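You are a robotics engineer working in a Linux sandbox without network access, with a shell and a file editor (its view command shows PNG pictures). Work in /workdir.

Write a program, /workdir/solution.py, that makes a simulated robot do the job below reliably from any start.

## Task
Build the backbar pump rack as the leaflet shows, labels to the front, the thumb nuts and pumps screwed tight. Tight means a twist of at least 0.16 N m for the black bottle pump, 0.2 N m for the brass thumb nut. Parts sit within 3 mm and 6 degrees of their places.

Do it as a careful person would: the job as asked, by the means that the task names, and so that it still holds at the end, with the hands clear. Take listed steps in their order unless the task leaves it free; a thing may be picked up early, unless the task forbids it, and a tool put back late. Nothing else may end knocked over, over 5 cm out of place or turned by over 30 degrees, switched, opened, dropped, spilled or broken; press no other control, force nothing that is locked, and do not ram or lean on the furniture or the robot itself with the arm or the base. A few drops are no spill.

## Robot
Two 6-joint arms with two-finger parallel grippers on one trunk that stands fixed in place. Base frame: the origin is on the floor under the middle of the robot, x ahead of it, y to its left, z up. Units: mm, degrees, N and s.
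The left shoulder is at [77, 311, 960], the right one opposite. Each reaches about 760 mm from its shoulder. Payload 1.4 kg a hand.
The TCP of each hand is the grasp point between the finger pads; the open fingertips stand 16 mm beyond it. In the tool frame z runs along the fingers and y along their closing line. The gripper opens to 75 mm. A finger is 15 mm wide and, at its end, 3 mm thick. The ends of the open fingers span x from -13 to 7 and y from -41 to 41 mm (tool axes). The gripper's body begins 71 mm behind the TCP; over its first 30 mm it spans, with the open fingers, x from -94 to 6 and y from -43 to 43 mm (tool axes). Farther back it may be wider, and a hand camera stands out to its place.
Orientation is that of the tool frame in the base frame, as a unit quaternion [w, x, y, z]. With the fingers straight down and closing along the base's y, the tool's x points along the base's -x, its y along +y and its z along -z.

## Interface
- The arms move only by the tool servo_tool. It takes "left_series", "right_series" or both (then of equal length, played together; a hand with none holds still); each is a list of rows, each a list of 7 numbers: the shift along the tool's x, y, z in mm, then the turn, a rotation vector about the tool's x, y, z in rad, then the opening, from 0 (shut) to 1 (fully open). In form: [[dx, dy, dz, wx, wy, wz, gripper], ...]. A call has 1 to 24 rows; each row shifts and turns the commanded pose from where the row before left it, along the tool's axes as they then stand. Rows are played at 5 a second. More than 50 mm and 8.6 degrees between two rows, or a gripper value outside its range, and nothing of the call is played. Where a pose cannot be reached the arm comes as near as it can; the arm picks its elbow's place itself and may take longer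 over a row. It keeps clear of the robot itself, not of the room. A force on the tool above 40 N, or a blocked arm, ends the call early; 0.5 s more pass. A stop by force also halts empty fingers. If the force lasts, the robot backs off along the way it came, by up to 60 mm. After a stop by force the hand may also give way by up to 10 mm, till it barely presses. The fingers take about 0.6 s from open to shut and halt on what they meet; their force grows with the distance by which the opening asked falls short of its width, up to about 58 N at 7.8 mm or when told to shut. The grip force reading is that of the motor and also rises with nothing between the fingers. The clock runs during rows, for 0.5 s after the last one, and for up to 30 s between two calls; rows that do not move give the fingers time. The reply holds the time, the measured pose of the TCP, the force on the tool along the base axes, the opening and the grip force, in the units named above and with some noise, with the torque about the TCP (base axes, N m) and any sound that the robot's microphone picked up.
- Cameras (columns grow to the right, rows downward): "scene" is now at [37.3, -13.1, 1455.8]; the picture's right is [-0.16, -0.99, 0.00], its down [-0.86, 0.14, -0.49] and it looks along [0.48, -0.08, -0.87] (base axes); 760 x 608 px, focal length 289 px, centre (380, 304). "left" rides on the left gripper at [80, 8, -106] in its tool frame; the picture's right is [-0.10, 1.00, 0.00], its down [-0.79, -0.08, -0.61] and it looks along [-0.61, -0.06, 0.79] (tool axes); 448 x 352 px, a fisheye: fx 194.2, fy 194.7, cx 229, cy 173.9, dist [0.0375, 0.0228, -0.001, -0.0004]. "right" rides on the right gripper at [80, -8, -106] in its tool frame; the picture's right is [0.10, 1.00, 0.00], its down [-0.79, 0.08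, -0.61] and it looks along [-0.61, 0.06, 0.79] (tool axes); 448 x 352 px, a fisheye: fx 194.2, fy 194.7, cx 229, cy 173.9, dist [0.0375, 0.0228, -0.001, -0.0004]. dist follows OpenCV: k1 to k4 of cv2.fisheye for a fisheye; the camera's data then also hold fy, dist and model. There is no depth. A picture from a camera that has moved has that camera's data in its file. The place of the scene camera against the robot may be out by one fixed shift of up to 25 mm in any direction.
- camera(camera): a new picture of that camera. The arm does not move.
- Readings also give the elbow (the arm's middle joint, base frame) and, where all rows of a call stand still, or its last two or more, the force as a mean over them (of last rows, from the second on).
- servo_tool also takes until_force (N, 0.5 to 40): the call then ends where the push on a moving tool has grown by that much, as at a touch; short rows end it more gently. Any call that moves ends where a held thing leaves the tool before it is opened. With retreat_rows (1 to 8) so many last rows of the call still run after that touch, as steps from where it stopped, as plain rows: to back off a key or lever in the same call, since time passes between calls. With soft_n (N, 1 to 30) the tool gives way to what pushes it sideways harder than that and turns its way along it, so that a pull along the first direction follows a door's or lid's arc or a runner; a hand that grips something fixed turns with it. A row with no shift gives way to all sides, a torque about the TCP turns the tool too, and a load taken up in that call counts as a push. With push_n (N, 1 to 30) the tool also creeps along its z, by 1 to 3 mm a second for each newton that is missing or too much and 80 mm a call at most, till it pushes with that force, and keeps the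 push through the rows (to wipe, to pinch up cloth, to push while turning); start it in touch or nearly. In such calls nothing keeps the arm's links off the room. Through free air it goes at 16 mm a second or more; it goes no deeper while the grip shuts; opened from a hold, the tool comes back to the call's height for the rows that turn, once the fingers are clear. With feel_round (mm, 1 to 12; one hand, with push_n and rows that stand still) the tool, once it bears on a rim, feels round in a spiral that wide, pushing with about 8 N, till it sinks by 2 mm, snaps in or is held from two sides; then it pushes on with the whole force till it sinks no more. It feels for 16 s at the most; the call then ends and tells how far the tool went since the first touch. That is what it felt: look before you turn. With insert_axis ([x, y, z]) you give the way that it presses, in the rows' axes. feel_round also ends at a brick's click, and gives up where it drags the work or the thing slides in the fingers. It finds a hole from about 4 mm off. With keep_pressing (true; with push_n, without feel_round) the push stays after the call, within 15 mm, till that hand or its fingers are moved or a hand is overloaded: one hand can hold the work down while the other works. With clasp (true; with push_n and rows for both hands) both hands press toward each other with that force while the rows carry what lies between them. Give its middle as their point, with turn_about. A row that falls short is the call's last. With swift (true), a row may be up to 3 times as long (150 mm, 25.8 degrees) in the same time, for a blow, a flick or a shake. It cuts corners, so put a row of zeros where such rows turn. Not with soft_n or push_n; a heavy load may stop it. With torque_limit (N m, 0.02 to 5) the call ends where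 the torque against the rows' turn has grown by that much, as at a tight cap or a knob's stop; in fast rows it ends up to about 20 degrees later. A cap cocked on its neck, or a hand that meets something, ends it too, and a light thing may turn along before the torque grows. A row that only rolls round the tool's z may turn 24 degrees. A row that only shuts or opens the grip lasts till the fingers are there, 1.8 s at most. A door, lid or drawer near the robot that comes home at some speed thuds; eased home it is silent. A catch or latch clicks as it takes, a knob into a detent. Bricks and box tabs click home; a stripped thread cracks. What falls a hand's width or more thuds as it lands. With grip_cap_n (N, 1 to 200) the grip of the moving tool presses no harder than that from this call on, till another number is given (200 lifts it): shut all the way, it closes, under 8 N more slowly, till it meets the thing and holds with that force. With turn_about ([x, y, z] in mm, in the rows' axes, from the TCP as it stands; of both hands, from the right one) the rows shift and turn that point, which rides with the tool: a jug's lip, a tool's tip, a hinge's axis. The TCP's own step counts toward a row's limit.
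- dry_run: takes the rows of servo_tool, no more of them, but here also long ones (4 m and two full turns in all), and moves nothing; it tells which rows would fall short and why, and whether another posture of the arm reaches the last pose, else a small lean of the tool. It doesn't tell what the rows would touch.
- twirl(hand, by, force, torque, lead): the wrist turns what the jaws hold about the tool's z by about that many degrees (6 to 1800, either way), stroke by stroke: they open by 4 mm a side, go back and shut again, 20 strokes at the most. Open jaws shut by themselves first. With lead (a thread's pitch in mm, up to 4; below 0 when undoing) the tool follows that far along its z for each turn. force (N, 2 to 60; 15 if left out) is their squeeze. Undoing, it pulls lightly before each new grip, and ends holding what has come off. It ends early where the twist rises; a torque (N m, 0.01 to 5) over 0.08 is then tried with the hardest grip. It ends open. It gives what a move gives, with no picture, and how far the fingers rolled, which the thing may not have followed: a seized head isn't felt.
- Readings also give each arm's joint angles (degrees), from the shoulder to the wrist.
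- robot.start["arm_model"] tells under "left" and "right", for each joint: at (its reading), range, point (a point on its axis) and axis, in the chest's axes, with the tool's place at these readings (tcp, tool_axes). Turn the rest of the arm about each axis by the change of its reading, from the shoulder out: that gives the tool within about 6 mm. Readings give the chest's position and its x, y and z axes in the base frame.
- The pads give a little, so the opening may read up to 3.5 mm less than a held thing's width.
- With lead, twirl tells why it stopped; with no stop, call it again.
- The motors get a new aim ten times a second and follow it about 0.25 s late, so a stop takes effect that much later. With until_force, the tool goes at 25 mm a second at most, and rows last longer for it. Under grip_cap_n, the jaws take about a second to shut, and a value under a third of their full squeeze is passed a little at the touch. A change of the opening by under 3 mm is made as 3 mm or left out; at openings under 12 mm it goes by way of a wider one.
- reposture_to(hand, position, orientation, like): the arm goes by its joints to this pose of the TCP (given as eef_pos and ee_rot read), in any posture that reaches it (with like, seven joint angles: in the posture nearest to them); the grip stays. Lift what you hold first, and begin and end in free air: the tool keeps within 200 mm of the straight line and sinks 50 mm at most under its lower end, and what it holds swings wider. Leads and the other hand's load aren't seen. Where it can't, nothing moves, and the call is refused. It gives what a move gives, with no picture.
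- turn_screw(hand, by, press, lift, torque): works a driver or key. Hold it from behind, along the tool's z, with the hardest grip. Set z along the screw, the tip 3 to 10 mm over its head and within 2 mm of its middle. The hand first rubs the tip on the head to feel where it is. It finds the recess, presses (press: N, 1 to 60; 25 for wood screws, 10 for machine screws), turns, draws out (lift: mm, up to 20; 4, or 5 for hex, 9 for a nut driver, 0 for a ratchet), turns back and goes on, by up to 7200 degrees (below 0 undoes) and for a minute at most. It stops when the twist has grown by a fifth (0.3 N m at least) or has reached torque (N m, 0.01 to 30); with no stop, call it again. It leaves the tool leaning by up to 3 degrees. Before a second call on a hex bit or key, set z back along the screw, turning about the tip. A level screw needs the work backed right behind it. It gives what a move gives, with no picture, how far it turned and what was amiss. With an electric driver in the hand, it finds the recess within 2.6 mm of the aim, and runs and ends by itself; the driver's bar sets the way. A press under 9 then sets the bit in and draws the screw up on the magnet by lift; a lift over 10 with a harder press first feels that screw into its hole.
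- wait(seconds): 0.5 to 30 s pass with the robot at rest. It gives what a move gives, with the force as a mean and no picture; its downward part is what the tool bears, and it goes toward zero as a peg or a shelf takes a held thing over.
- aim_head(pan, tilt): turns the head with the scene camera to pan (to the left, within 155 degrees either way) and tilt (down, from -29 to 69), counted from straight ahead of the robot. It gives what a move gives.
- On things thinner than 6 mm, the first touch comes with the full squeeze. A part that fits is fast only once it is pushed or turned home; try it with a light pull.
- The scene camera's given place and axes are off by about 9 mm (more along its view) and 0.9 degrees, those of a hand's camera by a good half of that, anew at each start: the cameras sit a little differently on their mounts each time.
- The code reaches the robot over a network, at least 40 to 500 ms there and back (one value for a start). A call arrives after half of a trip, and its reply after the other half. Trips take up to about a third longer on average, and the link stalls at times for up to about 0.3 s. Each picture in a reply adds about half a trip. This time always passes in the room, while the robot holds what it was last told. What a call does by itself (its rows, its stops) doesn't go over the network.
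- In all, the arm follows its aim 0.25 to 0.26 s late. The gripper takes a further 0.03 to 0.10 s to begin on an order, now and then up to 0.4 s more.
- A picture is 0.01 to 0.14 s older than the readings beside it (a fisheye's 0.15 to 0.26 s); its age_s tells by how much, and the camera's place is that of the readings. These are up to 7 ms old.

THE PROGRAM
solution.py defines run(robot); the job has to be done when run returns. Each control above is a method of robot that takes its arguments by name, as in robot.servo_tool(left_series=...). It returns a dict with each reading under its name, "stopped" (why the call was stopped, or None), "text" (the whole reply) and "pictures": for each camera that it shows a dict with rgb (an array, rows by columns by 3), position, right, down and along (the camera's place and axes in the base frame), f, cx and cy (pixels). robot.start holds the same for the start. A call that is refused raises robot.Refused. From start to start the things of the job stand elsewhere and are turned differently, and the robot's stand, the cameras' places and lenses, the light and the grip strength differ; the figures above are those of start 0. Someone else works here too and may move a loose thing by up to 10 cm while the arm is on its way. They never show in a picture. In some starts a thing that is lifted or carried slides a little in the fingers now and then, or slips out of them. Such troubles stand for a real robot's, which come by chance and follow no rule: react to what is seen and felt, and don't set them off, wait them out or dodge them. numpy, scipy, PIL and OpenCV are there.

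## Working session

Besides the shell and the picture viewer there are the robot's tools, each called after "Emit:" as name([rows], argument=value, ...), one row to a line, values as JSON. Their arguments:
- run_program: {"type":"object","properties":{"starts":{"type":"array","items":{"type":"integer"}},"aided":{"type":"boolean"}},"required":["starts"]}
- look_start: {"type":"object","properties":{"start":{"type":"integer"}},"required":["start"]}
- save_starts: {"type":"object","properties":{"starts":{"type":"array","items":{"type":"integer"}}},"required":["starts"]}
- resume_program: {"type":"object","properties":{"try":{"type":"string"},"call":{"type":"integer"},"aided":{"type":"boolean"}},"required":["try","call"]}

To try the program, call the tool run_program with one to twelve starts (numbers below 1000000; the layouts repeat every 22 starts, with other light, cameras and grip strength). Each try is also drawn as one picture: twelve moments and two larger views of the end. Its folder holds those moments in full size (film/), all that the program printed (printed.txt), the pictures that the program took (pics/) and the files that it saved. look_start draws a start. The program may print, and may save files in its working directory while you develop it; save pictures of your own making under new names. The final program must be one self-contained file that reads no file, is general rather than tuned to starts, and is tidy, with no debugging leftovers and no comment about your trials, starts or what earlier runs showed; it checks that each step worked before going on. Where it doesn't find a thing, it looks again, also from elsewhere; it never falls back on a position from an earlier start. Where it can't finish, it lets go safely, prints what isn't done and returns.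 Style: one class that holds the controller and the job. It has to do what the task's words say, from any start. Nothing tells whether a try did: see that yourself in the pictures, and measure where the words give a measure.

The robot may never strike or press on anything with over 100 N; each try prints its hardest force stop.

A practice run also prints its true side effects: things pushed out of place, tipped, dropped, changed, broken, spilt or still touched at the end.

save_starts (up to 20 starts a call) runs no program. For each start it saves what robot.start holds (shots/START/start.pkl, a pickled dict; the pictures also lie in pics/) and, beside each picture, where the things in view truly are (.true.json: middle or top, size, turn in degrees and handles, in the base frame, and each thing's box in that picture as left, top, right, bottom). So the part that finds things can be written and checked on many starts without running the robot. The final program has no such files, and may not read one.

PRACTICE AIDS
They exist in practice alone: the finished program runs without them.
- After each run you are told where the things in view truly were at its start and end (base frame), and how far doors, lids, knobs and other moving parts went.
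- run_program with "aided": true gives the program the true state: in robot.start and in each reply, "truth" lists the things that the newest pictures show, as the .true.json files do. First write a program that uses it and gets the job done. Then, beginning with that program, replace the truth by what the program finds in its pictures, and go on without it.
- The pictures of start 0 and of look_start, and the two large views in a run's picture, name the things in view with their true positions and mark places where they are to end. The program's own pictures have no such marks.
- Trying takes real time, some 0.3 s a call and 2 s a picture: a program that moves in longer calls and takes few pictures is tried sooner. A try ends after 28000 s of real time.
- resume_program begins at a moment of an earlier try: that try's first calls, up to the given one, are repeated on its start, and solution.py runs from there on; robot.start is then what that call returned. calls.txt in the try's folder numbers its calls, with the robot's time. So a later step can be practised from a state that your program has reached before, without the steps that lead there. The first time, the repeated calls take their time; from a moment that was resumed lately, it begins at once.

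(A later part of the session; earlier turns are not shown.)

```bash
cd /workdir; cat src/10_geometry.py src/20_camera.py src/30_shapes.py
```

```text
"""Builds the backbar pump rack with two soft arms.

The arms are calibrated from their own cameras, every part is located by fitting
its shape to the pictures, and every step is looked at again before the next.
Lengths are in mm and angles in degrees.
"""
import collections
import contextlib
import copy
import functools
import itertools

import cv2
import numpy as np
from scipy import ndimage, sparse
from scipy.spatial import ConvexHull
from scipy.spatial.transform import Rotation

# ------------------------------------------------------------------ poses

X, Y, Z = np.eye(3)


def unit(v):
    v = np.asarray(v, float)
    return v / (np.linalg.norm(v, axis=-1, keepdims=True) + 1e-12)


def wrap(angle, period=360):
    return (angle + period / 2) % period - period / 2


def grid(*axes):
    return np.array(list(itertools.product(*map(np.atleast_1d, axes))), float)


def shift(x=0.0, y=0.0, z=0.0):
    x, y, z = np.broadcast_arrays(x, y, z)
    pose = np.tile(np.eye(4), x.shape + (1, 1))
    pose[..., 0, 3], pose[..., 1, 3], pose[..., 2, 3] = x, y, z
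    return pose


def turn(axis, angle):
    """Pose turned about the axis 0, 1 or 2; angle may be an array."""
    angle = np.radians(angle)
    pose = np.tile(np.eye(4), np.shape(angle) + (1, 1))
    i, j = (axis + 1) % 3, (axis + 2) % 3
    pose[..., i, i] = pose[..., j, j] = np.cos(angle)
    pose[..., j, i], pose[..., i, j] = np.sin(angle), -np.sin(angle)
    return pose


def flat_pose(x, y, z, yaw=0.0):
    return shift(x, y, z) @ turn(2, yaw)


def inverse(pose):
    return np.linalg.inv(pose)


def apply(pose, points):
    return np.asarray(points, float) @ np.swapaxes(pose[..., :3, :3], -1, -2) + (
        pose[..., None, :3, 3] if np.ndim(points) > 1 else pose[..., :3, 3])


def from_twist(twist):
    pose = shift(*twist[:3])
    pose[:3, :3] = Rotation.from_rotvec(twist[3:], degrees=True).as_matrix()
    return pose


def to_twist(pose):
    return np.r_[pose[:3, 3], Rotation.from_matrix(pose[:3, :3]).as_rotvec(degrees=True)]


def yaw_of(pose):
    return np.degrees(np.arctan2(pose[1, 0], pose[0, 0]))


def lean_of(pose):
    return np.degrees(np.arccos(np.clip(pose[2, 2], -1, 1)))


def upright(pose):
    return pose[..., 2, 2] > 0.9


def between(start, end, step, swing):
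    """Poses along the straight way from start to end, without start."""
    twist = to_twist(inverse(start) @ end)
    count = int(np.ceil(max(np.linalg.norm(twist[:3]) / step, np.linalg.norm(twist[3:]) / swing, 1e-6)))
    return np.array([start @ from_twist(twist * (i + 1) / count) for i in range(count)])


def pointing(azimuth, tilt):
    """Tool with a level closing line, its fingers tilted from straight down toward azimuth."""
    return turn(2, azimuth) @ turn(1, 180 - np.asarray(tilt, float))


# ------------------------------------------------------------------ arms

SIDE = {"left": 1, "right": -1}
JOINT_MIN = np.array([-148.0, -88, 2, -88, 2, -118])
JOINT_MAX = np.array([66.0, 118, 175, 88, 178, 118])  # the first keeps the arm off the robot's chest
UPPER_ARM, FOREARM, WRIST, FLANGE = 264.0, (245.0, 60.0), 74.0, (166.3, -44.0)
FRICTION = np.array([(-0.27, -1.0, -0.75, -0.5, -0.5, -0.4),  # how far a joint trails its command, going back
                     (0.27, 0.78, 0.3, 0.55, 0.5, 0.42)])  # and forth
SCATTER = np.array([0.08, 0.14, 0.3, 0.17, 0.13, 0.13])  # how far from its aim it comes to rest
RUN_UP = np.array([0.4, 0.9, 0.9, 0.9, 0.9, 0.9])  # the way that it needs to end one move like another
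OPEN = 75.0
BACKLASH = np.array([0.13, 0.06, 0.03, 0.03, 0.08, 0.05])
FLEX = np.array([0.0, 0.045, 0.1, 0.4, 0.5, 0.3])  # degrees per N m
ERROR_SPREAD = np.r_[0.8, 0.4, 0.5, 2, 2, 3.5,  # the joints' zeros
                     0.6, 0.6, 0.6, 0.35, 0.35, 0.35,  # the camera's seat
                     7, 4, 4, 0.3, 0.6, 0.1]  # the shoulder's seat


def shoulder(hand):
    return np.array([60.0, 300.0 * SIDE[hand], 960.0])


def links(hand, joints):
    """Frames of the six joints and of the tool."""
    side, q = SIDE[hand], np.moveaxis(np.asarray(joints, float), -1, 0)
    steps = (shift(*shoulder(hand)) @ turn(2, -side * q[0]),
             shift(20) @ turn(1, q[1]),
             shift(z=UPPER_ARM) @ turn(1, q[2] - 90),
             shift(FOREARM[0], 0, FOREARM[1]) @ turn(1, q[3]),
             shift(WRIST) @ turn(2, side * (q[4] - 90)),
             turn(0, -side * q[5]),
             shift(FLANGE[0], 0, FLANGE[1]) @ turn(1, 90))
    return list(itertools.accumulate(steps, np.matmul))


def forward(hand, joints):
    return links(hand, joints)[-1]


def solve_arm(hand, pose):
    """Joint angles for tool poses, and what is to spare of reach and joint ranges."""
    side, fore = SIDE[hand], np.hypot(*FOREARM)
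    wrist = pose[..., :3, 3] - FLANGE[0] * pose[..., :3, 2] + FLANGE[1] * pose[..., :3, 0] - shoulder(hand)
    azimuth = np.degrees(np.arctan2(wrist[..., 1], wrist[..., 0]))
    local = turn(2, -azimuth) @ pose
    pitch = wrap(np.degrees(np.arctan2(-local[..., 2, 2], local[..., 0, 2])) - 90) + 90
    yaw = np.degrees(np.arcsin(np.clip(local[..., 1, 2], -1, 1)))
    out = np.hypot(wrist[..., 0], wrist[..., 1]) - 20 - WRIST * np.cos(np.radians(pitch))
    up = wrist[..., 2] + WRIST * np.sin(np.radians(pitch))
    span = np.hypot(out, up)

    def corner(a, b, c):
        return np.degrees(np.arccos(np.clip((a * a + b * b - c * c) / (2 * a * b), -1, 1)))

    lift = np.degrees(np.arctan2(out, up)) - corner(UPPER_ARM, span, fore)
    elbow = 180 - corner(UPPER_ARM, fore, span) + np.degrees(np.arctan2(FOREARM[1], FOREARM[0]))
    rest = turn(2, -yaw) @ turn(1, -pitch) @ local
    roll = -side * np.degrees(np.arctan2(rest[..., 2, 1], rest[..., 1, 1]))
    joints = np.stack([-side * azimuth, lift, elbow, pitch - lift - elbow + 90, 90 + side * yaw, roll], -1)
    in_range = np.minimum(joints - JOINT_MIN, JOINT_MAX - joints).min(-1)
    return joints, np.minimum(UPPER_ARM + fore - span, 2 * in_range)


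def jacobian(hand, joints, point):
    """Shift of a point that rides with the tool, and the tool's turn, per degree of each joint."""
    side, frames = SIDE[hand], links(hand, joints)
    axes = np.array([f[:3, :3] @ a for f, a in zip(frames, (-side * Z, Y, Y, Y, side * Z, -side * X))])
    arms = point - np.array([f[:3, 3] for f in frames[:6]])
    return np.r_[np.radians(np.cross(axes, arms).T), axes.T]


def best_steps(slope, miss):
    """The steps of those joints that, for all their scatter, should leave least of a miss."""
    options = []
    for chosen in itertools.product((0, 1), repeat=6):
        used = slope * chosen
        steps = np.linalg.solve(used.T @ used + 0.03 * np.eye(6), used.T @ miss)
        options.append((miss @ (miss - used @ steps) + np.sum((0.6 * SCATTER * used) ** 2) + 0.02 * sum(chosen), steps))
    return min(options, key=lambda option: option[0])[1]


def sag(hand, joints):
    """How far the links bend under their own weight, joint by joint."""
    frames = links(hand, joints)
    masses = ((1.15, frames[2][:3, 3], 2), (0.9, frames[3][:3, 3], 3), (0.9, apply(frames[6], [-40, 0, -120]), 6))
    torque = sum(-9.81e-3 * kg * np.degrees(jacobian(hand, joints, at)[2]) * (np.arange(6) < carried_by)
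                 for kg, at, carried_by in masses)
    return FLEX * torque


# ------------------------------------------------------------------ cameras

class View:
    """A picture with its lens and the pose of its camera."""

    def __init__(self, picture, hand=None):
        self.rgb, self.hand = np.ascontiguousarray(picture["rgb"], np.uint8), hand
        self.focal = np.array([picture["f"], picture.get("fy", picture["f"])])
        self.centre = np.array([picture["cx"], picture["cy"]])
        self.fisheye = picture.get("dist")
        left, _, right = np.linalg.svd(np.array([picture["right"], picture["down"], picture["along"]], float).T)
        self.pose = shift(*picture["position"])
        self.pose[:3, :3] = left @ right
        self.joints = self.opening = self.mount = None

    @property
    def blind(self):
        """The solids of the camera's own gripper."""
        if self.mount is None:
            return np.zeros((0, 10, 4))
        return Part("gripper", gripper_shape(round(self.opening)), self.pose @ inverse(self.mount)).planes(1.2)

    def tint(self, gains):
        self.rgb = np.rint(self.rgb * gains).clip(0, 255).astype(np.uint8)

    def _stretch(self, angle):
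        return 1 + sum(k * angle ** (2 * i + 2) for i, k in enumerate(self.fisheye))

    def lens(self, points):
        """Pixels of points given in the camera's frame."""
        if self.fisheye is None:
            scale = 1 / np.maximum(points[..., 2], 1e-3)
        else:
            radius = np.hypot(points[..., 0], points[..., 1]) + 1e-9
            angle = np.arctan2(radius, points[..., 2])
            scale = angle * self._stretch(np.minimum(angle, 1.6)) / radius
        return points[..., :2] * scale[..., None] * self.focal + self.centre

    def project(self, points):
        return self.lens((np.asarray(points, float) - self.pose[:3, 3]) @ self.pose[:3, :3])

    def bearings(self, pixels):
        """Unit rays through pixels, in the camera's frame."""
        plane = (np.asarray(pixels, float) - self.centre) / self.focal
        radius = np.linalg.norm(plane, axis=-1, keepdims=True) + 1e-9
        angle = np.arctan(radius)
        if self.fisheye is not None:
            for _ in range(10):
                angle = radius / self._stretch(angle)
        return np.concatenate([plane * np.sin(angle) / radius, np.cos(angle)], -1)

    def on_level(self, pixels, height):
        rays = self.bearings(pixels) @ self.pose[:3, :3].T
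        return self.pose[:3, 3] + rays * (height - self.pose[2, 3]) / np.minimum(rays[..., 2:], -1e-3)

    def inside(self, pixels, border=3):
        height, width = self.rgb.shape[:2]
        ok = np.all((pixels >= border) & (pixels <= [width - 1 - border, height - 1 - border]), -1)
        if self.fisheye is not None:
            ok &= np.linalg.norm(pixels - self.centre, axis=-1) < LENS_CIRCLE - border
        return ok

    def open_sight(self, known=()):
        """1 where the picture shows the room, 0 where it shows known parts, the camera's own gripper or nothing."""
        height, width = self.rgb.shape[:2]
        pixels = np.stack(np.meshgrid(np.arange(2, width, 4), np.arange(2, height, 4)), -1).reshape(-1, 2)
        clear = self.inside(pixels) & ~hidden(apply(self.pose, 500 * self.bearings(pixels)), self.pose[:3, 3], self.blind)
        clear = cv2.resize(clear.reshape(height // 4, -1).astype(np.float32), (width, height), interpolation=cv2.INTER_NEAREST)
        for part in known:
            for points in part.shape.wires:
                local = apply(inverse(self.pose) @ part.pose, points)
                if local[:, 2].min() > 0:
                    cv2.fillConvexPoly(clear, cv2.convexHull(np.rint(self.lens(local).clip(-2000, 2000)).astype(np.int32)), 0)
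        return clear


LENS_CIRCLE = 226


def find_features(view, mask):
    sift = cv2.SIFT_create(1200, contrastThreshold=0.015, enable_precise_upscale=True)
    points, codes = sift.detectAndCompute(cv2.cvtColor(view.rgb, cv2.COLOR_RGB2GRAY), mask.astype(np.uint8))
    if codes is None:
        return np.zeros((0, 2)), np.zeros((0, 128), np.float32)
    pixels = np.array([p.pt for p in points])
    first = np.unique(pixels.round(2), axis=0, return_index=True)[1]
    return pixels[first], np.sqrt(codes[first] / codes[first].sum(1, keepdims=True))


def match_features(first, second):
    """Index pairs of features that are each other's clear best."""
    if min(len(first), len(second)) < 2:
        return np.zeros((0, 2), int)
    gap = np.sqrt(np.maximum(2 - 2 * first @ second.T, 0))
    best, two = gap.argmin(1), np.partition(gap, 1, axis=1)
    clear = (two[:, 0] < 0.78 * two[:, 1]) & (gap.argmin(0)[best] == np.arange(len(best)))
    return np.c_[np.flatnonzero(clear), best[clear]]


def landmarks(views, pixels, matches, tolerance):
    """Chains matches into points in space; gives the points and rows of view, point, pixel."""
    first = np.r_[0, np.cumsum([len(p) for p in pixels])]
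    owner = np.repeat(np.arange(len(views)), np.diff(first))
    rays = np.concatenate([v.bearings(p) @ v.pose[:3, :3].T for v, p in zip(views, pixels)])
    eyes = np.array([v.pose[:3, 3] for v in views])[owner]
    a, b = np.concatenate([m + first[[i, j]] for (i, j), m in matches.items()]).T
    meet = np.abs(np.sum(unit(np.cross(eyes[b] - eyes[a], rays[a])) * rays[b], 1)) < tolerance
    graph = sparse.coo_matrix((np.ones(meet.sum()), (a[meet], b[meet])), (len(rays),) * 2)
    count, chain = sparse.csgraph.connected_components(graph, directed=False)
    across = np.eye(3) - rays[:, :, None] * rays[:, None]
    normal, pull = np.tile(1e-9 * np.eye(3), (count, 1, 1)), np.zeros((count, 3, 1))
    np.add.at(normal, chain, across)
    np.add.at(pull, chain, across @ eyes[:, :, None])
    points = np.linalg.solve(normal, pull)[..., 0]
    depth = np.sum((points[chain] - eyes) * rays, 1)
    miss = np.linalg.norm(np.cross(points[chain] - eyes, rays), axis=1)
    size = np.bincount(chain)
    good = size >= 3
    good &= np.bincount(np.unique(np.c_[chain, owner], axis=0)[:, 0]) == size
    good[chain[(depth < 60) | (depth > 8000) | (miss > 1.2 * tolerance * depth)]] = False
    used = good[chain]
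    return points[good], owner[used], (np.cumsum(good) - 1)[chain[used]], np.concatenate(pixels)[used]


def reduce_bundle(views, points, seen_in, seen_point, seen_at):
    """Normal equations for steps of the cameras, and a function that lets the points follow them."""
    poses = np.array([v.pose for v in views])[seen_in]
    local = np.einsum("nji,nj->ni", poses[:, :3, :3], points[seen_point] - poses[:, :3, 3])
    nudged = local[:, None] + np.r_[np.zeros((1, 3)), 0.01 * np.eye(3)]
    pixels = np.zeros((len(local), 4, 2))
    for i, view in enumerate(views):
        pixels[seen_in == i] = view.lens(nudged[seen_in == i])
    miss = seen_at - pixels[:, 0]
    error = np.linalg.norm(miss, axis=1)
    weight = 1 / (0.35 * np.hypot(1, error / max(0.4, 2 * np.median(error))))
    slope = (pixels[:, 1:] - pixels[:, :1]).transpose(0, 2, 1) / 0.01 * weight[:, None, None]
    miss = (miss * weight[:, None]).ravel()

    def blocks(values, column, columns):
        size = (2 * len(values), values.shape[2] * columns)
        return sparse.bsr_matrix((values, column, np.arange(len(values) + 1)), size).tocsr()

    by_camera = blocks(np.concatenate([-slope, np.radians(np.cross(slope, local[:, None]))], 2), seen_in, len(views))
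    slope = slope @ poses[:, :3, :3].transpose(0, 2, 1)
    by_point = blocks(slope, seen_point, len(points))
    own = np.zeros((len(points), 3, 3))
    np.add.at(own, seen_point, slope.transpose(0, 2, 1) @ slope)
    own += 1e-5 * np.trace(own, axis1=1, axis2=2)[:, None, None] * np.eye(3)
    own = sparse.bsr_matrix((np.linalg.inv(own), np.arange(len(points)), np.arange(len(points) + 1))).tocsr()
    mixed, pull = by_camera.T @ by_point, by_point.T @ miss

    def follow(step):
        move = (own @ (pull - mixed.T @ step)).reshape(-1, 3)
        limit = 0.4 * np.linalg.norm(points - poses[:, :3, 3].mean(0), axis=1, keepdims=True)
        return points + move * np.minimum(1, limit / (np.linalg.norm(move, axis=1, keepdims=True) + 1e-9))

    normal = (by_camera.T @ by_camera - mixed @ own @ mixed.T).toarray()
    return normal, by_camera.T @ miss - mixed @ (own @ pull), follow, np.median(error)


# ------------------------------------------------------------------ shapes

PRINTED = -1e-6  # in place of a radius: the edge of something printed on its first face


class Shape:
    """Convex solids for hiding and bumping, and samples along the edges for fitting.

    A sample is a point, its edge's direction, the two faces that meet there and the edge's radius.
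    """

    def __init__(self, colour=None):
        self.colour, self.samples, self.wires = colour, np.zeros((0, 13)), []
        self.trim = None  # a piece of another colour
        self.printed = None  # points on the print on its front and back, plain points beside them, and how much paler the print is at least
        self.solids, self.bounds, self.skin = np.zeros((0, 10, 4)), np.zeros((0, 2, 3)), np.zeros((0, 3))

    @staticmethod
    def count(length):
        return int(np.ceil(1.3 * np.sqrt(length)))

    def solid(self, corners):
        corners = np.array(corners, float)
        planes = np.unique(ConvexHull(corners).equations.round(4) * [1, 1, 1, -1] + 0.0, axis=0)
        self.solids = np.r_[self.solids, np.resize(planes, (1, 10, 4))]
        self.bounds = np.r_[self.bounds, [[corners.min(0), corners.max(0)]]]
        touches = np.abs(corners @ planes[:, :3].T - planes[:, 3]) < 0.1
        lines = [np.linspace(corners[a], corners[b], 2 + int(np.linalg.norm(corners[a] - corners[b]) / 8))[1:-1]
                 for a, b in np.argwhere(np.triu(touches.astype(int) @ touches.T, 1) >= 2)]
        self.wires.append(np.concatenate([corners] + lines))
        self.skin = np.concatenate(self.wires)
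        return self

    def block(self, *spans):
        return self.solid(list(itertools.product(*spans)))

    def prism(self, x, y, zs, radius):
        ring = apply(turn(2, np.arange(8) * 45.0 + 22.5), 1.04 * radius * X)
        return self.solid(np.r_[ring + [x, y, zs[0]], ring + [x, y, zs[1]]])

    def edge(self, points, direction, face, other, radius=0.0):
        columns = np.broadcast_arrays(points, direction, face, other)
        self.samples = np.r_[self.samples, np.c_[np.hstack(columns), np.full(len(points), radius)]]
        return self

    def line(self, start, end, face, other, radius=0.0):
        start, end = np.asarray(start, float), np.asarray(end, float)
        count = self.count(np.linalg.norm(end - start))
        points = start + (np.arange(count)[:, None] + 0.5) / count * (end - start)
        return self.edge(points, unit(end - start), face, other, radius)

    def outline(self, *spans, radius=0.0, corner=0.0, sense=1, axes=(0, 1, 2), ends=(0, 1)):
        """Edges of a box; radius rounds them all, corner the upright ones; sense -1 makes it a recess."""
        spans = np.array(spans, float)
        for axis in axes:
            i, j = (axis + 1) % 3, (axis + 2) % 3
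            rounding, short = (max(radius, corner), radius) if axis == 2 else (radius, max(radius, corner))
            for a, b in itertools.product((0, 1), repeat=2):
                if axis == 2 or (a if i == 2 else b) in ends:
                    faces = np.eye(3)[[i, j]] * [[2 * a - 1], [2 * b - 1]]
                    middle = spans[[i, j], [a, b]] @ np.abs(faces) - rounding * faces.sum(0)
                    start, end = middle + np.outer(spans[axis] + [short, -short], np.eye(3)[axis])
                    self.line(start, end, *(faces * [sense, sense, 1]), rounding)
        return self

    def box(self, *spans, **rounding):
        return self.block(*spans).outline(*spans, **rounding)

    def recess(self, xs, ys, top):
        return self.outline(xs, ys, (top, top), sense=-1, axes=(0, 1), ends=(1,))

    def rim(self, x, y, z, radius, face=1, sense=1):
        out = apply(turn(2, np.linspace(0, 360, 2 * self.count(6 * radius), endpoint=False)), X)
        return self.edge([x, y, z] + radius * out, np.cross(Z, out), face * Z, sense * out)

    def rod(self, x, y, zs, radius, rims=(0, 1)):
        for way in (1, -1):
            self.line(*[[x, y, z] for z in zs[::way]], 0 * Z, 0 * Z, radius)
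        for end in rims:
            self.rim(x, y, zs[end], radius, 2 * end - 1)
        return self.prism(x, y, zs, radius)


class Part:
    """A thing with a shape and a pose."""

    def __init__(self, name, shape, pose):
        self.name, self.shape, self.pose = name, shape, pose

    def planes(self, grown=0.0):
        planes = self.shape.solids.copy()
        planes[..., :3] = planes[..., :3] @ self.pose[:3, :3].T
        planes[..., 3] += planes[..., :3] @ self.pose[:3, 3] + grown
        return planes


def about(middle, size):
    return middle - size / 2, middle + size / 2


# The parts' frames lie under their middles, with the axes of the rack when they are in place:
# x to the back, y to the left, z up.
COLOURS = ("purple", "orange", "green")
PITCH, POST_Y = 72.0, 123.0
POCKET_X, PAN_X, SLOT_X = 42.3, -23.0, -66.3
BASE_TOP, BLOCK_TOP, RAIL_TOP, POST_TOP, STUD_TOP = 6.9, 28.2, 18.8, 108.1, 122.0
NECK_TOP, PLATE, TUBE, COLLAR_SEAT = 122.6, 4.6, 96.0, 109.4
STAND_TOP, STAND_PITCH, REST_TOP, HOLDER_FLOOR = 103.0, 75.0, 14.0, 5.0
LEAFLET_LEAN, TABLE_SKIN = 30.0, 4.2


def rack_shape():
    shape = Shape("grey").box((-75, 75), (-135, 135), (0, BASE_TOP))
    shape.box(about(POCKET_X, 60.4), about(0, 208.2), (BASE_TOP, BLOCK_TOP))
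    shape.box(about(SLOT_X + 0.2, 16.2), about(0, 207.8), (BASE_TOP, RAIL_TOP))
    for y in (-PITCH, 0, PITCH):
        shape.recess(about(POCKET_X, 49.5), about(y, 49.5), BLOCK_TOP)
        shape.recess(about(SLOT_X, 6.4), about(y, 51.3), RAIL_TOP)
    for side in (-1, 1):
        shape.rod(POCKET_X, side * POST_Y, (BASE_TOP, POST_TOP), 7, rims=(1,))
        shape.rod(POCKET_X, side * POST_Y, (POST_TOP, STUD_TOP), 2.3, rims=(1,))
        for x, y in ((28.6, 85), (-28.6, 85), (0, 104.1)):
            shape.prism(PAN_X + x, side * y, (BASE_TOP, 15.7), 2.5)
    return shape


def bottle_shape(colour):
    shape = Shape(colour).box(about(0, 46.4), about(0, 46.4), (0, 96.9), radius=3.5)
    for side in (-1, 1):
        corners = [(side * 23.4, y, z) for y, z in ((-18, 33.5), (18, 33.5), (18, 83.8), (-18, 83.8))]
        for start, end, inward in zip(corners, corners[1:] + corners[:1], (Z, -Y, -Z, Y)):
            shape.line(start, end, side * X, inward, PRINTED)
    shape.printed = grid(-23.2, (-15, -5, 5, 15), (38, 44, 79)), grid(-23.2, (-15, -5, 5, 15), (14, 20, 26)), 0.26
    return shape.rod(0, 0, (99.3, NECK_TOP), 11.3, rims=(1,)).rim(0, 0, NECK_TOP, 9.6, sense=-1)


def tag_shape(colour):
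    shape = Shape(colour).box(about(0, 4.6), about(0, 49.6), (0, 36))
    shape.printed = *(grid(-2.3, np.arange(-18, 19, 1.5), zs) for zs in ((23, 24.5, 26), (16.3, 32.5, 33))), -0.12
    return shape


def keeper_shape():
    shape = Shape("grey").box(about(0, 40), about(0, 270), (0, PLATE))
    for y, radius in ((-POST_Y, 3.4), (-PITCH, 13.2), (0, 13.2), (PITCH, 13.2), (POST_Y, 3.4)):
        shape.rim(0, y, PLATE, radius, sense=-1)
    return shape


def nut_shape():
    shape = Shape("brass").rod(0, 0, (5, 13), 12.9).rod(0, 0, (0, 5), 7, rims=(0,))
    return shape.rim(0, 0, 13, 3.05, sense=-1).rim(0, 0, 0, 3.05, face=-1, sense=-1)


def pump_shape():
    shape = Shape("black").rod(0, 0, (0, 17.8), 16).rod(0, 0, (19.5, 24.2), 9, rims=(1,))
    shape.rod(0, 0, (24.2, 33.4), 4.5, rims=()).rod(0, 0, (33.4, 42), 11.3)
    shape.trim = Shape("white").rod(0, 0, (-TUBE, -24), 2.3, rims=()).rod(0, 0, (-10, 0), 6.1, rims=())
    return shape.box((-27.7, -11), about(0, 7.6), (35.3, 41.6), radius=1).prism(0, 0, (-TUBE, 0), 2)


def pan_shape():
    shape = Shape("black").outline(about(0, 48.6), about(0, 199), (0, 15.6), radius=1, corner=3)
    for side in (-1, 1):
        shape.block(about(side * 23, 2.6), about(0, 199), (0, 15.6))
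        shape.block(about(0, 48.6), about(side * 98.2, 2.6), (0, 15.6))
    return shape.block(about(0, 46), about(0, 196), (0, 2))


def grate_shape():
    shape = Shape("grey").outline(about(0, 39.8), about(0, 187.6), (10.1, 10.1), axes=(0, 1), ends=(1,))
    return shape.block(about(0, 39.8), about(0, 187.6), (0, 10.1)).rod(0, 0, (10.1, 24.7), 6.2)


def stand_shape():
    shape = Shape("wood").box(about(0, 226), about(0, 46), (STAND_TOP - 5, STAND_TOP))
    for side in (-1, 1):
        shape.block(about(side * 109, 8), about(0, 46), (0, STAND_TOP - 5))
    return shape.block(about(0, 226), about(0, 46), (0, 6))


def leaflet_shape():
    shape, tip = Shape("white").outline((0, 0), about(0, 421), (3, 306), axes=(1, 2)), turn(1, LEAFLET_LEAN)
    shape.samples[:, :12] = (shape.samples[:, :12].reshape(-1, 3) @ tip[:3, :3].T).reshape(-1, 12)
    return shape.solid([(x, y, z) for x, z in ((0, 0), (153, 265), (160, 265), (160, 0)) for y in (-210, 210)])


SHAPES = {"rack": rack_shape(), "keeper": keeper_shape(), "pump": pump_shape(), "pan": pan_shape(),
          "grate": grate_shape(), "stand": stand_shape(), "leaflet": leaflet_shape(),
          "nut": nut_shape(),
          "holder": Shape("wood").box(about(0, 32), about(0, 224), (0, 16)),
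          "deck": Shape().block((-95, 153), about(0, 886), (825, 862)),
          "rest": Shape("wood").block((-23, 23), (-107, -93), (0, REST_TOP)).block((-23, 23), (93, 107), (0, REST_TOP)),
          **{f"{colour} bottle": bottle_shape(colour) for colour in COLOURS},
          **{f"{colour} tag": tag_shape(colour) for colour in COLOURS}}
TABLE = Part("table", Shape().block((-260, 380), about(0, 900), (-40, TABLE_SKIN)), np.eye(4))


@functools.lru_cache(maxsize=200)
def gripper_shape(opening, margin=0.0):
    """Fingers, body, wrist and camera in the tool's frame; all but the fingers are grown by margin."""
    shape = Shape("black")
    sections = ((16, -4, 7, 2.5), (-12, -26, 7.5, 7), (-68, -78, 8, 29))  # z, least and most x, thickness
    for side in (-1, 1):
        for pair in (sections[:2], sections[1:]):
            shape.solid([(x, side * (opening / 2 + y), z) for z, *xs, thick in pair for x in xs for y in (0, thick)])
    grown = np.array([-margin, margin])
    shape.block((-90, -55), (-46, 46), (-66, -56))
    shape.block(*(np.array([(-94, 6), (-46, 46), (-100, -65)]) + grown))
    shape.block(*(np.array([(-75, -13), (-31, 31), (-220, -100)]) + grown))
    if margin:
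        shape.block(*(np.array([(-13, 78), (-14, 14), (-130, -116)]) + grown))
        cube = list(itertools.product(*(np.array([(-12, 12), (-20, 20), (-12, 12)]) + grown)))
        shape.solid(apply(shift(87, 0, -116) @ turn(1, -37.6), cube))
    return shape


def finger_outline():
    """The silhouette of the open fingers and the wrist, as the hand's own camera sees it."""
    shape = Shape("black")
    outer = np.array([(7.15, 39.6, 14), (7.35, 44.2, -12.75), (8, 58.8, -49.7)])
    inner = np.array([(-4.85, 37.1, 13), (-16.5, 37.3, 0.95), (-51.6, 39.35, -40)])
    for side in (-1, 1):
        for corners, facing in ((outer, side), (inner, -side)):
            for start, end in zip(corners, corners[1:]):
                shape.line(start * [1, side, 1], end * [1, side, 1], X, facing * Y)
        shape.line((7.15, side * 37.5, 13.8), (7.15, side * 38.5, 13.8), X, Z)
        shape.line(*[(-43.1, 0, z) for z in (-95, -125)[::side]], 0 * Z, 0 * Z, 28.2)
    return shape


def depth_in(points, planes):
    """The least distance of points from solids; it is negative inside one."""
    if not len(points) or not len(planes):
        return np.inf
    flat = planes.transpose(1, 0, 2).reshape(-1, 4).astype(np.float32)
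    return float((flat[:, :3] @ points.T.astype(np.float32) - flat[:, 3:]).reshape(10, -1).max(0).min())


def clearance(moving, poses, obstacles, enough=25.0, floor=True):
    """For each pose of the tool, the gap between parts that ride with it and the table or the obstacles."""
    skin = np.concatenate([apply(p.pose, p.shape.skin) for p in moving])
    planes = np.concatenate([p.planes() for p in moving])
    others = np.concatenate([apply(p.pose, p.shape.skin) for p in obstacles])
    solids = np.concatenate([p.planes() for p in obstacles])
    middle = np.concatenate([apply(p.pose, p.shape.bounds.mean(1)) for p in obstacles])
    half = np.concatenate([np.ptp(p.shape.bounds, axis=1) / 2 @ np.abs(p.pose[:3, :3]).T for p in obstacles]) + enough
    low, high, gaps = skin.min(0) - enough, skin.max(0) + enough, []
    for pose in poses:
        points, local = apply(pose, skin), apply(inverse(pose), others)
        near = np.all((middle + half > points.min(0)) & (middle - half < points.max(0)), 1)
        top = (middle + half)[near, 2].max(initial=0)
        gaps.append(min(enough, points[:, 2].min() if floor else enough, depth_in(points[points[:, 2] < top], solids[near]),
                        depth_in(local[np.all((local > low) & (local < high), 1)], planes)))
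    return np.array(gaps)
```

```bash
cd /workdir; cat src/40_fitting.py src/42_fallen.py
```

```text
# ------------------------------------------------------------------ fitting shapes to pictures

BLOOM = 0.58  # pixels by which a bright face eats into a black one


def ramp(value, start, end):
    return np.clip((value - start) / (end - start), 0, 1)


def likeness(rgb, colour):
    """How well pixels go with a colour, from 0 to 1."""
    red, green, blue = np.moveaxis(np.log(rgb.astype(np.float32) + 6), -1, 0)
    warm, cool = red - green, blue - green
    if colour == "purple":
        return ramp(cool, -0.05, 0.25) * ramp(warm, 0.08, 0.22)
    if colour == "green":
        return ramp(warm, 0.0, -0.25) * ramp(cool, -0.1, -0.25)
    if colour == "orange":
        lit = ramp(np.exp(red) - np.exp(blue), 105, 135) * ramp(np.exp(red) - np.exp(green), 40, 58)
        return np.maximum(lit, ramp(warm - cool, 0.72, 1.0) * ramp(warm, 0.27, 0.35))
    if colour == "tan":
        return ramp(warm - cool, 0.4, 0.68)
    if colour == "brass":
        return np.maximum(ramp(cool + 1.5 * warm, -0.1, -0.3) * ramp(warm, -0.15, -0.05), 0.5 * ramp(green, 5.4, 5.5))
    if colour == "wood":
        return ramp(warm - cool, 0.25, 0.45)
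    grey = ramp(np.hypot(warm, cool), 0.3, 0.17)
    if colour == "black":
        return ramp(green, 4.9, 4.4) * np.maximum(grey, ramp(green, 4.1, 3.6))
    return grey * (ramp(green, 4.3, 4.9) if colour == "white" else ramp(green, 3.7, 4.2))


def hidden(points, eye, planes, own=False):
    """Whether solids lie between points and the eye; own solids don't hide what lies in them."""
    if not len(planes) or not len(points):
        return np.zeros(len(points), bool)
    flat = planes.reshape(-1, 4).astype(np.float32)
    outside = points.astype(np.float32) @ flat[:, :3].T - flat[:, 3]
    rate = unit(eye - points).astype(np.float32) @ flat[:, :3].T
    meet = (-outside / np.where(np.abs(rate) < 1e-6, 1e-6, rate)).reshape(len(points), *planes.shape[:2])
    entering = (rate <= -1e-6).reshape(meet.shape)
    enter, leave = np.where(entering, meet, -1e6).max(2), np.where(entering, 1e6, meet).min(2)
    distance = np.linalg.norm(eye - points, axis=1, keepdims=True)
    return np.any((enter < leave) & ((enter if own else leave) > 0.8) & (enter < distance) & (leave < distance), 1)


def contour(part, view, blockers):
    """The part's edges that the view should show: points, pixels, outward pixel normals, pixels per mm."""
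    samples, eye = part.shape.samples, view.pose[:3, 3]
    direction, face, other = (samples[:, i:i + 3] @ part.pose[:3, :3].T for i in (3, 6, 9))
    axis, radius = apply(part.pose, samples[:, :3]), samples[:, 12]
    out = unit(np.cross(direction, eye - axis))
    out *= np.where(np.sum(out * (face * (radius[:, None] >= 0) + other), 1, keepdims=True) < 0, -1, 1)
    facing = [np.sum(f * unit(eye - axis - radius[:, None] * f), 1) for f in (face, other)]
    shows = np.select([radius > 0, radius < 0], [facing[0] * facing[1] <= 0, facing[0] > 0.25], np.maximum(*facing) > 0.05)
    slope = np.clip(radius / np.linalg.norm(np.cross(direction, eye - axis), axis=1), 0, 0.9)[:, None]
    toward = unit(eye - axis - direction * np.sum(direction * (eye - axis), 1, keepdims=True))
    points = axis + radius[:, None] * (out * np.sqrt(1 - slope ** 2) + toward * slope)
    pixels = view.project(points)
    index = np.flatnonzero(shows & view.inside(pixels))
    index = index[~hidden(points[index], eye, part.planes(-0.3), own=True)]
    others = [b.planes(-0.3) for b in blockers if b is not part] + [view.blind]
    index = index[~hidden(points[index], eye, np.concatenate(others))]
    points, pixels = points[index], pixels[index]
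    motion = np.stack([view.project(points + 0.05 * e) - pixels for e in np.eye(3)], -1) / 0.05
    along = np.einsum("nij,nj->ni", motion, direction[index])
    normal = unit(along[:, ::-1] * [1, -1])
    gain = np.einsum("ni,nij->nj", normal, motion)
    sign = np.where(np.sum(gain * out[index], 1, keepdims=True) < 0, -1, 1)
    return index, points, pixels, normal * sign, gain * sign


def edge_strength(view, pixels, normal, reach, colour):
    """How much of an edge there is at half-pixel steps across each sample."""
    steps = np.arange(-2 * reach - 4, 2 * reach + 5)[None, :, None] / 2
    across = (pixels[:, None] + steps * normal[:, None]).astype(np.float32)
    along = (normal[:, None, ::-1] * [1, -1]).astype(np.float32)
    rgb = view.rgb.astype(np.float32)
    profile = sum(cv2.remap(rgb, across + k * along, None, cv2.INTER_CUBIC, borderMode=cv2.BORDER_REPLICATE)
                  for k in (-1.1, 0, 1.1)).clip(0) / 3
    slope = 2 * np.sqrt(np.mean(ndimage.gaussian_filter1d(profile, 1.1, axis=1, order=1) ** 2, 2))[:, 4:-4]
    peak = np.ones(slope.shape, bool)
    peak[:, [0, -1]] = False
    peak[:, 1:-1] = (slope[:, 1:-1] >= slope[:, :-2]) & (slope[:, 1:-1] > slope[:, 2:])
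    before, after = np.roll(slope, 1, 1), np.roll(slope, -1, 1)
    place = steps[:, 4:-4, 0] + 0.25 * (before - after) / np.minimum(before + after - 2 * slope, -1e-6)
    light = profile.mean(2) + 1
    place += BLOOM * (light[:, 7:-1] - light[:, 1:-7]) / (light[:, 7:-1] + light[:, 1:-7])
    gate = likeness(profile, "tan" if colour == "orange" else colour) if colour else np.ones(light.shape)
    gate = (0.15 + 0.85 * np.maximum(gate[:, 1:-7], gate[:, 2:-6])) * view.inside(across[:, 4:-4])
    return np.where(peak, place, 0), peak * gate * slope ** 2 / (slope ** 2 + 7 ** 2) * (slope > 2.5)


def fit(loose, parts, views, blockers=(), rounds=3):
    """Moves what is loose till the parts' edges lie on those in the views.

    loose lists groups as (parts or views, the frame they move in, spread of that twist).
    Gives for each part the share and the number of its samples that were found, and the twists' doubt.
    """
    spread = np.concatenate([group[2] for group in loose]) + 1e-4
    state, random = np.zeros(len(spread)), np.random.default_rng(0)
    for stage in range(rounds):
        sights = [(part, view, *contour(part, view, list(parts) + list(blockers))) for part in parts for view in views]
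        sights = [s for s in sights if len(s[2])]
        if not sights:
            return np.zeros(len(parts)), np.zeros(len(parts)), spread
        slope = np.concatenate([np.hstack([
            (any(part is m for m in members) - any(view is m for m in members))
            * np.c_[gain @ frame[:3, :3], np.radians(np.cross(points - frame[:3, 3], gain)) @ frame[:3, :3]]
            for members, frame, _ in loose]) for part, view, _, points, _, _, gain in sights])
        width = np.percentile(np.linalg.norm(slope * spread, axis=1), 80) if stage == 0 else 0
        reach = int(np.clip(2.5 * width + 3, 3 if stage > 1 else 5, 40))
        place, strength = map(np.concatenate, zip(*[
            edge_strength(view, pixels, normal, reach, part.shape.colour) for part, view, _, _, pixels, normal, _ in sights]))
        step = search(slope, strength, spread, width, random) if width > 0.8 else np.zeros(len(spread))
        for blur in (1.2, 1.0, 0.8, 0.6, 0.5, 0.5):
            miss = place - (slope @ step)[:, None]
            belief = strength * np.exp(-0.5 * (miss / blur) ** 2)
            best = belief.argmax(1)[:, None]
            weight, miss = (np.take_along_axis(a, best, 1)[:, 0] for a in (belief, miss))
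            normal = slope.T @ (weight[:, None] * slope) + np.diag(spread ** -2)
            step += np.linalg.solve(normal, slope.T @ (weight * miss) - (state + step) / spread ** 2)
        state += step
        for (members, frame, _), twist in zip(loose, step.reshape(-1, 6)):
            for member in members:
                member.pose = frame @ from_twist(twist) @ inverse(frame) @ member.pose
    owner = np.concatenate([np.full(len(s[2]), [p is s[0] for p in parts].index(True)) for s in sights])
    found = np.bincount(owner, (strength * (np.abs(place - (slope @ step)[:, None]) < 0.9)).max(1), len(parts))
    return found / np.maximum(np.bincount(owner, minlength=len(parts)), 1), found, np.sqrt(np.diag(np.linalg.inv(normal)))


def search(slope, strength, spread, width, random):
    """The step that puts most samples on edges, by drawing ever closer round the best so far."""
    rows = random.permutation(len(slope))[:400]
    slope, strength, middle = slope[rows], strength[rows], strength.shape[1] // 2
    steps, scale = random.normal(size=(1500, len(spread))) * spread, 1.0
    while True:
        blur = max(0.7, 0.3 * width * scale)
        table = strength.copy()
        for k in range(1, int(5 * blur)):
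            near = strength[:, k:], strength[:, :-k]
            for into, source in zip((table[:, :-k], table[:, k:]), near):
                np.maximum(into, source * np.exp(-0.125 * (k / blur) ** 2), out=into)
        table[:, [0, -1]] = table.mean(1, keepdims=True)
        column = np.clip(np.rint(2 * steps @ slope.T).astype(int) + middle, 0, 2 * middle)
        score = table[np.arange(len(rows)), column].sum(1) - np.sum((steps / spread) ** 2, 1) * len(rows) / 400
        best = steps[np.argsort(-score)[:25]]
        if width * scale < 0.5:
            return best[0]
        scale *= 0.55
        steps = np.r_[best, np.repeat(best, 24, 0) + random.normal(size=(600, len(spread))) * spread * scale * 0.5]


@functools.cache
def template(shape):
    """Points within a shape, and points in a band round it, by which to know it from above."""
    if shape is SHAPES["rack"]:
        along, across = np.linspace(-128, 128, 14), np.linspace(-68, 68, 7)
        return grid(across, along, 8), np.r_[grid(across, (-146, 146), 8), grid((-88, 110), along, 8)]
    if shape is SHAPES["leaflet"]:
        tip, heights = turn(1, LEAFLET_LEAN), (30, 90, 150, 280)
        return (apply(tip, grid(0, np.linspace(-198, 198, 9), heights)),
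                apply(tip, np.r_[grid(0, (-224, 224), heights), grid(0, np.linspace(-198, 198, 6), 325)]))
    random = np.random.default_rng(0)
    bounds = shape.bounds[shape.bounds[:, 1, 2] > 1]
    low, high = bounds[:, 0].min(0), bounds[:, 1].max(0)
    flat = high[2] < 30
    points = random.uniform(low - [10, 10, 0], high + [10, 10, 0], (6000, 3))
    points[:, 2] = min(high[2], 12) - 1 if flat else np.clip(np.round(points[:, 2] / 15) * 15, 15, high[2] - 4)
    outside = (points @ shape.solids[..., :3].transpose(0, 2, 1) - shape.solids[:, None, :, 3]).max(2).min(0)
    within = np.all((points[:, :2] > low[:2]) & (points[:, :2] < high[:2]), 1)
    return points[within if flat else outside < 0][:80], points[~within & (outside > 3)][:80]


def guesses(views, shape, height, known, middle, reach, yaws, count=4, cell=4):
    """The likeliest upright poses of a shape at a height, by its colour in what the known parts leave of the views."""
    inner, outer = (points + height * Z for points in template(shape))
    margin = int(np.linalg.norm(np.r_[inner, outer][:, :2], axis=1).max() / cell) + 2
    size = (2 * np.asarray(reach) / cell).astype(int) + 1
    xs, ys = (middle[i] - reach[i] + cell * np.arange(-margin, size[i] + margin) for i in (0, 1))
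    masks = [(likeness(view.rgb, shape.colour), view.open_sight(known)) for view in views]

    @functools.cache
    def level(z):
        cells = np.stack(np.broadcast_arrays(xs[:, None], ys, z), -1).astype(np.float32)
        total, weights = 0.01, 0.1
        for view, (like, clear) in zip(views, masks):
            pixels = view.project(cells).astype(np.float32)
            weight = cv2.remap(clear, pixels, None, cv2.INTER_NEAREST) * 1e5 / np.sum((cells - view.pose[:3, 3]) ** 2, -1)
            total, weights = total + weight * cv2.remap(like, pixels, None, cv2.INTER_LINEAR), weights + weight
        return (total / weights).astype(np.float32)

    def mean_at(points):
        cells = np.rint(points[:, :2] / cell).astype(int) + margin
        return sum(level(round(z))[i:i + size[0], j:j + size[1]] for (i, j), z in zip(cells, points[:, 2])) / len(points)

    score = np.array([mean_at(apply(turn(2, yaw), inner)) - mean_at(apply(turn(2, yaw), outer)) for yaw in yaws])
    found, apart = [], int(24 / cell)
    for _ in range(count):
        k, i, j = np.unravel_index(score.argmax(), score.shape)
        found.append((score[k, i, j], flat_pose(xs[i + margin], ys[j + margin], height, yaws[k])))
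        score[:, max(i - apart, 0):i + apart + 1, max(j - apart, 0):j + apart + 1] = -1
    return found



# ------------------------------------------------------------------ finding parts that lie anyhow

class Field:
    """Values in the cells of a box."""

    def __init__(self, low, high, cell, value=0.0):
        self.low, self.cell = np.asarray(low, float), cell
        self.points = np.stack(np.meshgrid(*map(np.arange, low, high, [cell] * 3), indexing="ij"), -1).astype(np.float32)
        self.values = np.full(self.points.shape[:3], value, np.float32)

    def index(self, points):
        return np.rint((points - self.low) / self.cell).astype(int).clip(0, np.subtract(self.values.shape, 1))

    def at(self, points):
        return self.values[tuple(np.moveaxis(self.index(points), -1, 0))]


def room_field(parts, low, high, enough):
    """How far each cell of a box is from the parts, up to what is enough."""
    field = Field(low, high, 4, enough)
    for part in parts:
        for wire, planes in zip(part.shape.wires, part.planes()):
            corners = apply(part.pose, wire)
            box = tuple(map(slice, field.index(corners.min(0) - enough), field.index(corners.max(0) + enough) + 1))
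            field.values[box] = np.minimum(field.values[box], (field.points[box] @ planes[:, :3].T - planes[:, 3]).max(-1))
    return field


def depth_map(view, planes):
    """How far each pixel's ray goes before it meets a solid."""
    height, width = view.rgb.shape[:2]
    pixels = np.stack(np.meshgrid(np.arange(2, width, 4), np.arange(2, height, 4)), -1)
    rays, depth = view.bearings(pixels) @ view.pose[:3, :3].T, np.full(pixels.shape[:2], 2000.0)
    for solid in planes:
        rate = rays @ solid[:, :3].T + 1e-9
        meet = (solid[:, 3] - solid[:, :3] @ view.pose[:3, 3]) / rate
        enter, leave = np.where(rate < 0, meet, 0).max(-1), np.where(rate > 0, meet, 2000).min(-1)
        depth = np.where(enter < leave, np.minimum(depth, enter), depth)
    return cv2.resize(depth.astype(np.float32), (width, height), interpolation=cv2.INTER_NEAREST)


def colour_mask(rgb, colour):
    """The likeness of pixels to a colour; on bottles and tags the print counts as that colour."""
    like = likeness(rgb, colour).astype(np.float32)
    if colour in COLOURS:
        within = np.zeros_like(like)
        for outline in cv2.findContours((like > 0.5).astype(np.uint8), cv2.RETR_EXTERNAL, cv2.CHAIN_APPROX_SIMPLE)[0]:
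            cv2.fillConvexPoly(within, cv2.convexHull(outline), 1)
        like = np.maximum(like, within * cv2.dilate(likeness(rgb, "white").astype(np.float32), np.ones((3, 3))))
    return like


def colour_field(views, colour, known, low, high, cell):
    """How well each cell of a box goes with a colour, in those views in which known parts don't hide or mimic it."""
    field, planes = Field(low, high, cell), np.concatenate([part.planes() for part in known])
    alike = [part for part in known if part.shape.colour == colour or {colour, part.shape.colour} == {"grey", "white"}]
    points, total, weights = field.points.reshape(len(field.points), -1, 3), 0.2, 0.6
    for view in views:
        pixels, distance = view.project(points).astype(np.float32), np.linalg.norm(points - view.pose[:3, 3], axis=-1)
        sight = cv2.remap(view.open_sight(alike) * depth_map(view, planes), pixels, None, cv2.INTER_NEAREST)
        seen = (distance < sight) & (points[..., 2] > 0)
        total, weights = total + seen * cv2.remap(colour_mask(view.rgb, colour), pixels, None, cv2.INTER_LINEAR), weights + seen
    field.values[:] = (total / weights).reshape(field.values.shape) ** 2
    return field


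@functools.cache
def shell(shape):
    """Points within a shape, but not in its trim, and points in a layer round it."""
    own = shape.bounds[:, 1, 2] > (1 if shape.trim else -np.inf)
    solids, low, high = shape.solids[own], shape.bounds[own, 0].min(0), shape.bounds[own, 1].max(0)
    points = np.random.default_rng(0).uniform(low - 10, high + 10, (8000, 3))
    outside = (points @ solids[..., :3].transpose(0, 2, 1) - solids[:, None, :, 3]).max(2).min(0)
    beyond = np.any((points < low) | (points > high), 1) | (shape is not SHAPES["pan"])
    return points[outside < 0][:100], points[beyond & (outside > 3) & (outside < 10)][:140]


def contrast(shape, fields, poses):
    """How much more of its colours there is within a shape than round it, at each pose; it can't float or sink in."""
    def layer(shape):
        inner, outer = (fields[shape.colour].at(apply(poses, points)).mean(-1) for points in shell(shape))
        return inner - outer

    gap = fields["room"].at(apply(poses, shell(shape)[0])).min(-1)
    return layer(shape) + (0.6 * layer(shape.trim) if shape.trim else 0) - 0.02 * (np.abs(gap - 2) - 5).clip(0)


def random_turns(random, count, spread):
    turns = np.tile(np.eye(4), (count, 1, 1))
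    turns[:, :3, :3] = Rotation.from_rotvec(random.normal(size=(count, 3)) * spread, degrees=True).as_matrix()
    return turns


def likely_poses(shape, fields, rests, each):
    """So many poses for each way of resting, or of leaning near it, at which a shape stands out by its colours."""
    random, field, inner = np.random.default_rng(0), fields[shape.colour], shell(shape)[0]
    odds = (field.values - ndimage.uniform_filter(field.values, int(80 / field.cell))).clip(0).ravel().astype(float) ** 4 + 1e-12
    size, found = np.ptp(shape.skin, axis=0).max(), []
    for rest in rests:
        poses = turn(2, random.uniform(0, 360, 8000)) @ random_turns(random, 8000, 12) @ rest
        anchors = field.points.reshape(-1, 3)[random.choice(len(odds), 8000, p=odds / odds.sum())]
        poses[:, :3, 3] += anchors - np.einsum("nij,nj->ni", poses[:, :3], np.c_[random.choice(inner, 8000), np.ones(8000)])
        for pose in poses[np.argsort(-contrast(shape, fields, poses))[:each]]:
            for scale in np.geomspace(1, 0.15, 10):
                middle = shift(*apply(pose, inner.mean(0)))
                moves = shift(*random.normal(size=(3, 200)) * 5 * scale) @ random_turns(random, 200, (5 + 400 / size) * scale)
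                trials = np.r_[[pose], middle @ moves @ inverse(middle) @ pose]
                scores = contrast(shape, fields, trials)
                pose = trials[scores.argmax()]
            found.append((scores.max(), pose))
    return sorted(found, key=lambda pair: -pair[0])


def colour_shown(part, view):
    """The share of a held part's outline that its colour fills, as far as the gripper lets it be seen."""
    points = apply(part.pose, shell(part.shape)[0])
    pixels = view.project(points[~hidden(points, view.pose[:3, 3], view.blind)])
    likes = colour_mask(view.rgb, part.shape.colour)[tuple(np.rint(pixels[view.inside(pixels)]).astype(int).T[::-1])]
    return (likes.sum() + 5) / (len(likes) + 5)


def print_shown(part, views, blockers):
    """Above 0 where the views show a part's print where it should be, below 0 where they don't, and 0 if they can't tell."""
    if not part.shape.printed:
        return 0.0
    *patches, least = part.shape.printed
    planes, paleness, weights = np.concatenate([p.planes() for p in blockers]), [least], [1e-12]
    for view, face in itertools.product(views, part.pose @ EITHER_WAY):
        printed, plain = (apply(face, points) for points in patches)
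        if unit(view.pose[:3, 3] - printed.mean(0)) @ face[:3, 0] < -0.3:
            covers = np.r_[planes, view.blind]
            shown = [view.project(p[~hidden(p, view.pose[:3, 3], covers, own=True) & view.inside(view.project(p))]) for p in (printed, plain)]
            if min(map(len, shown)) > len(printed) / 2:
                levels = [np.log(view.rgb[tuple(np.rint(pixels).astype(int).T[::-1])].min(1) + 10.0).mean() for pixels in shown]
                paleness.append(levels[0] - levels[1])
                weights.append(np.linalg.norm(view.pose[:3, 3] - printed.mean(0)) ** -3)
    return np.average(np.subtract(paleness, least), weights=weights)


EITHER_WAY = turn(2, np.array([0, 180]))
SIX_WAYS = np.r_[turn(1, np.array([0, 90, 180, 270])), turn(0, np.array([90, 270]))]
```

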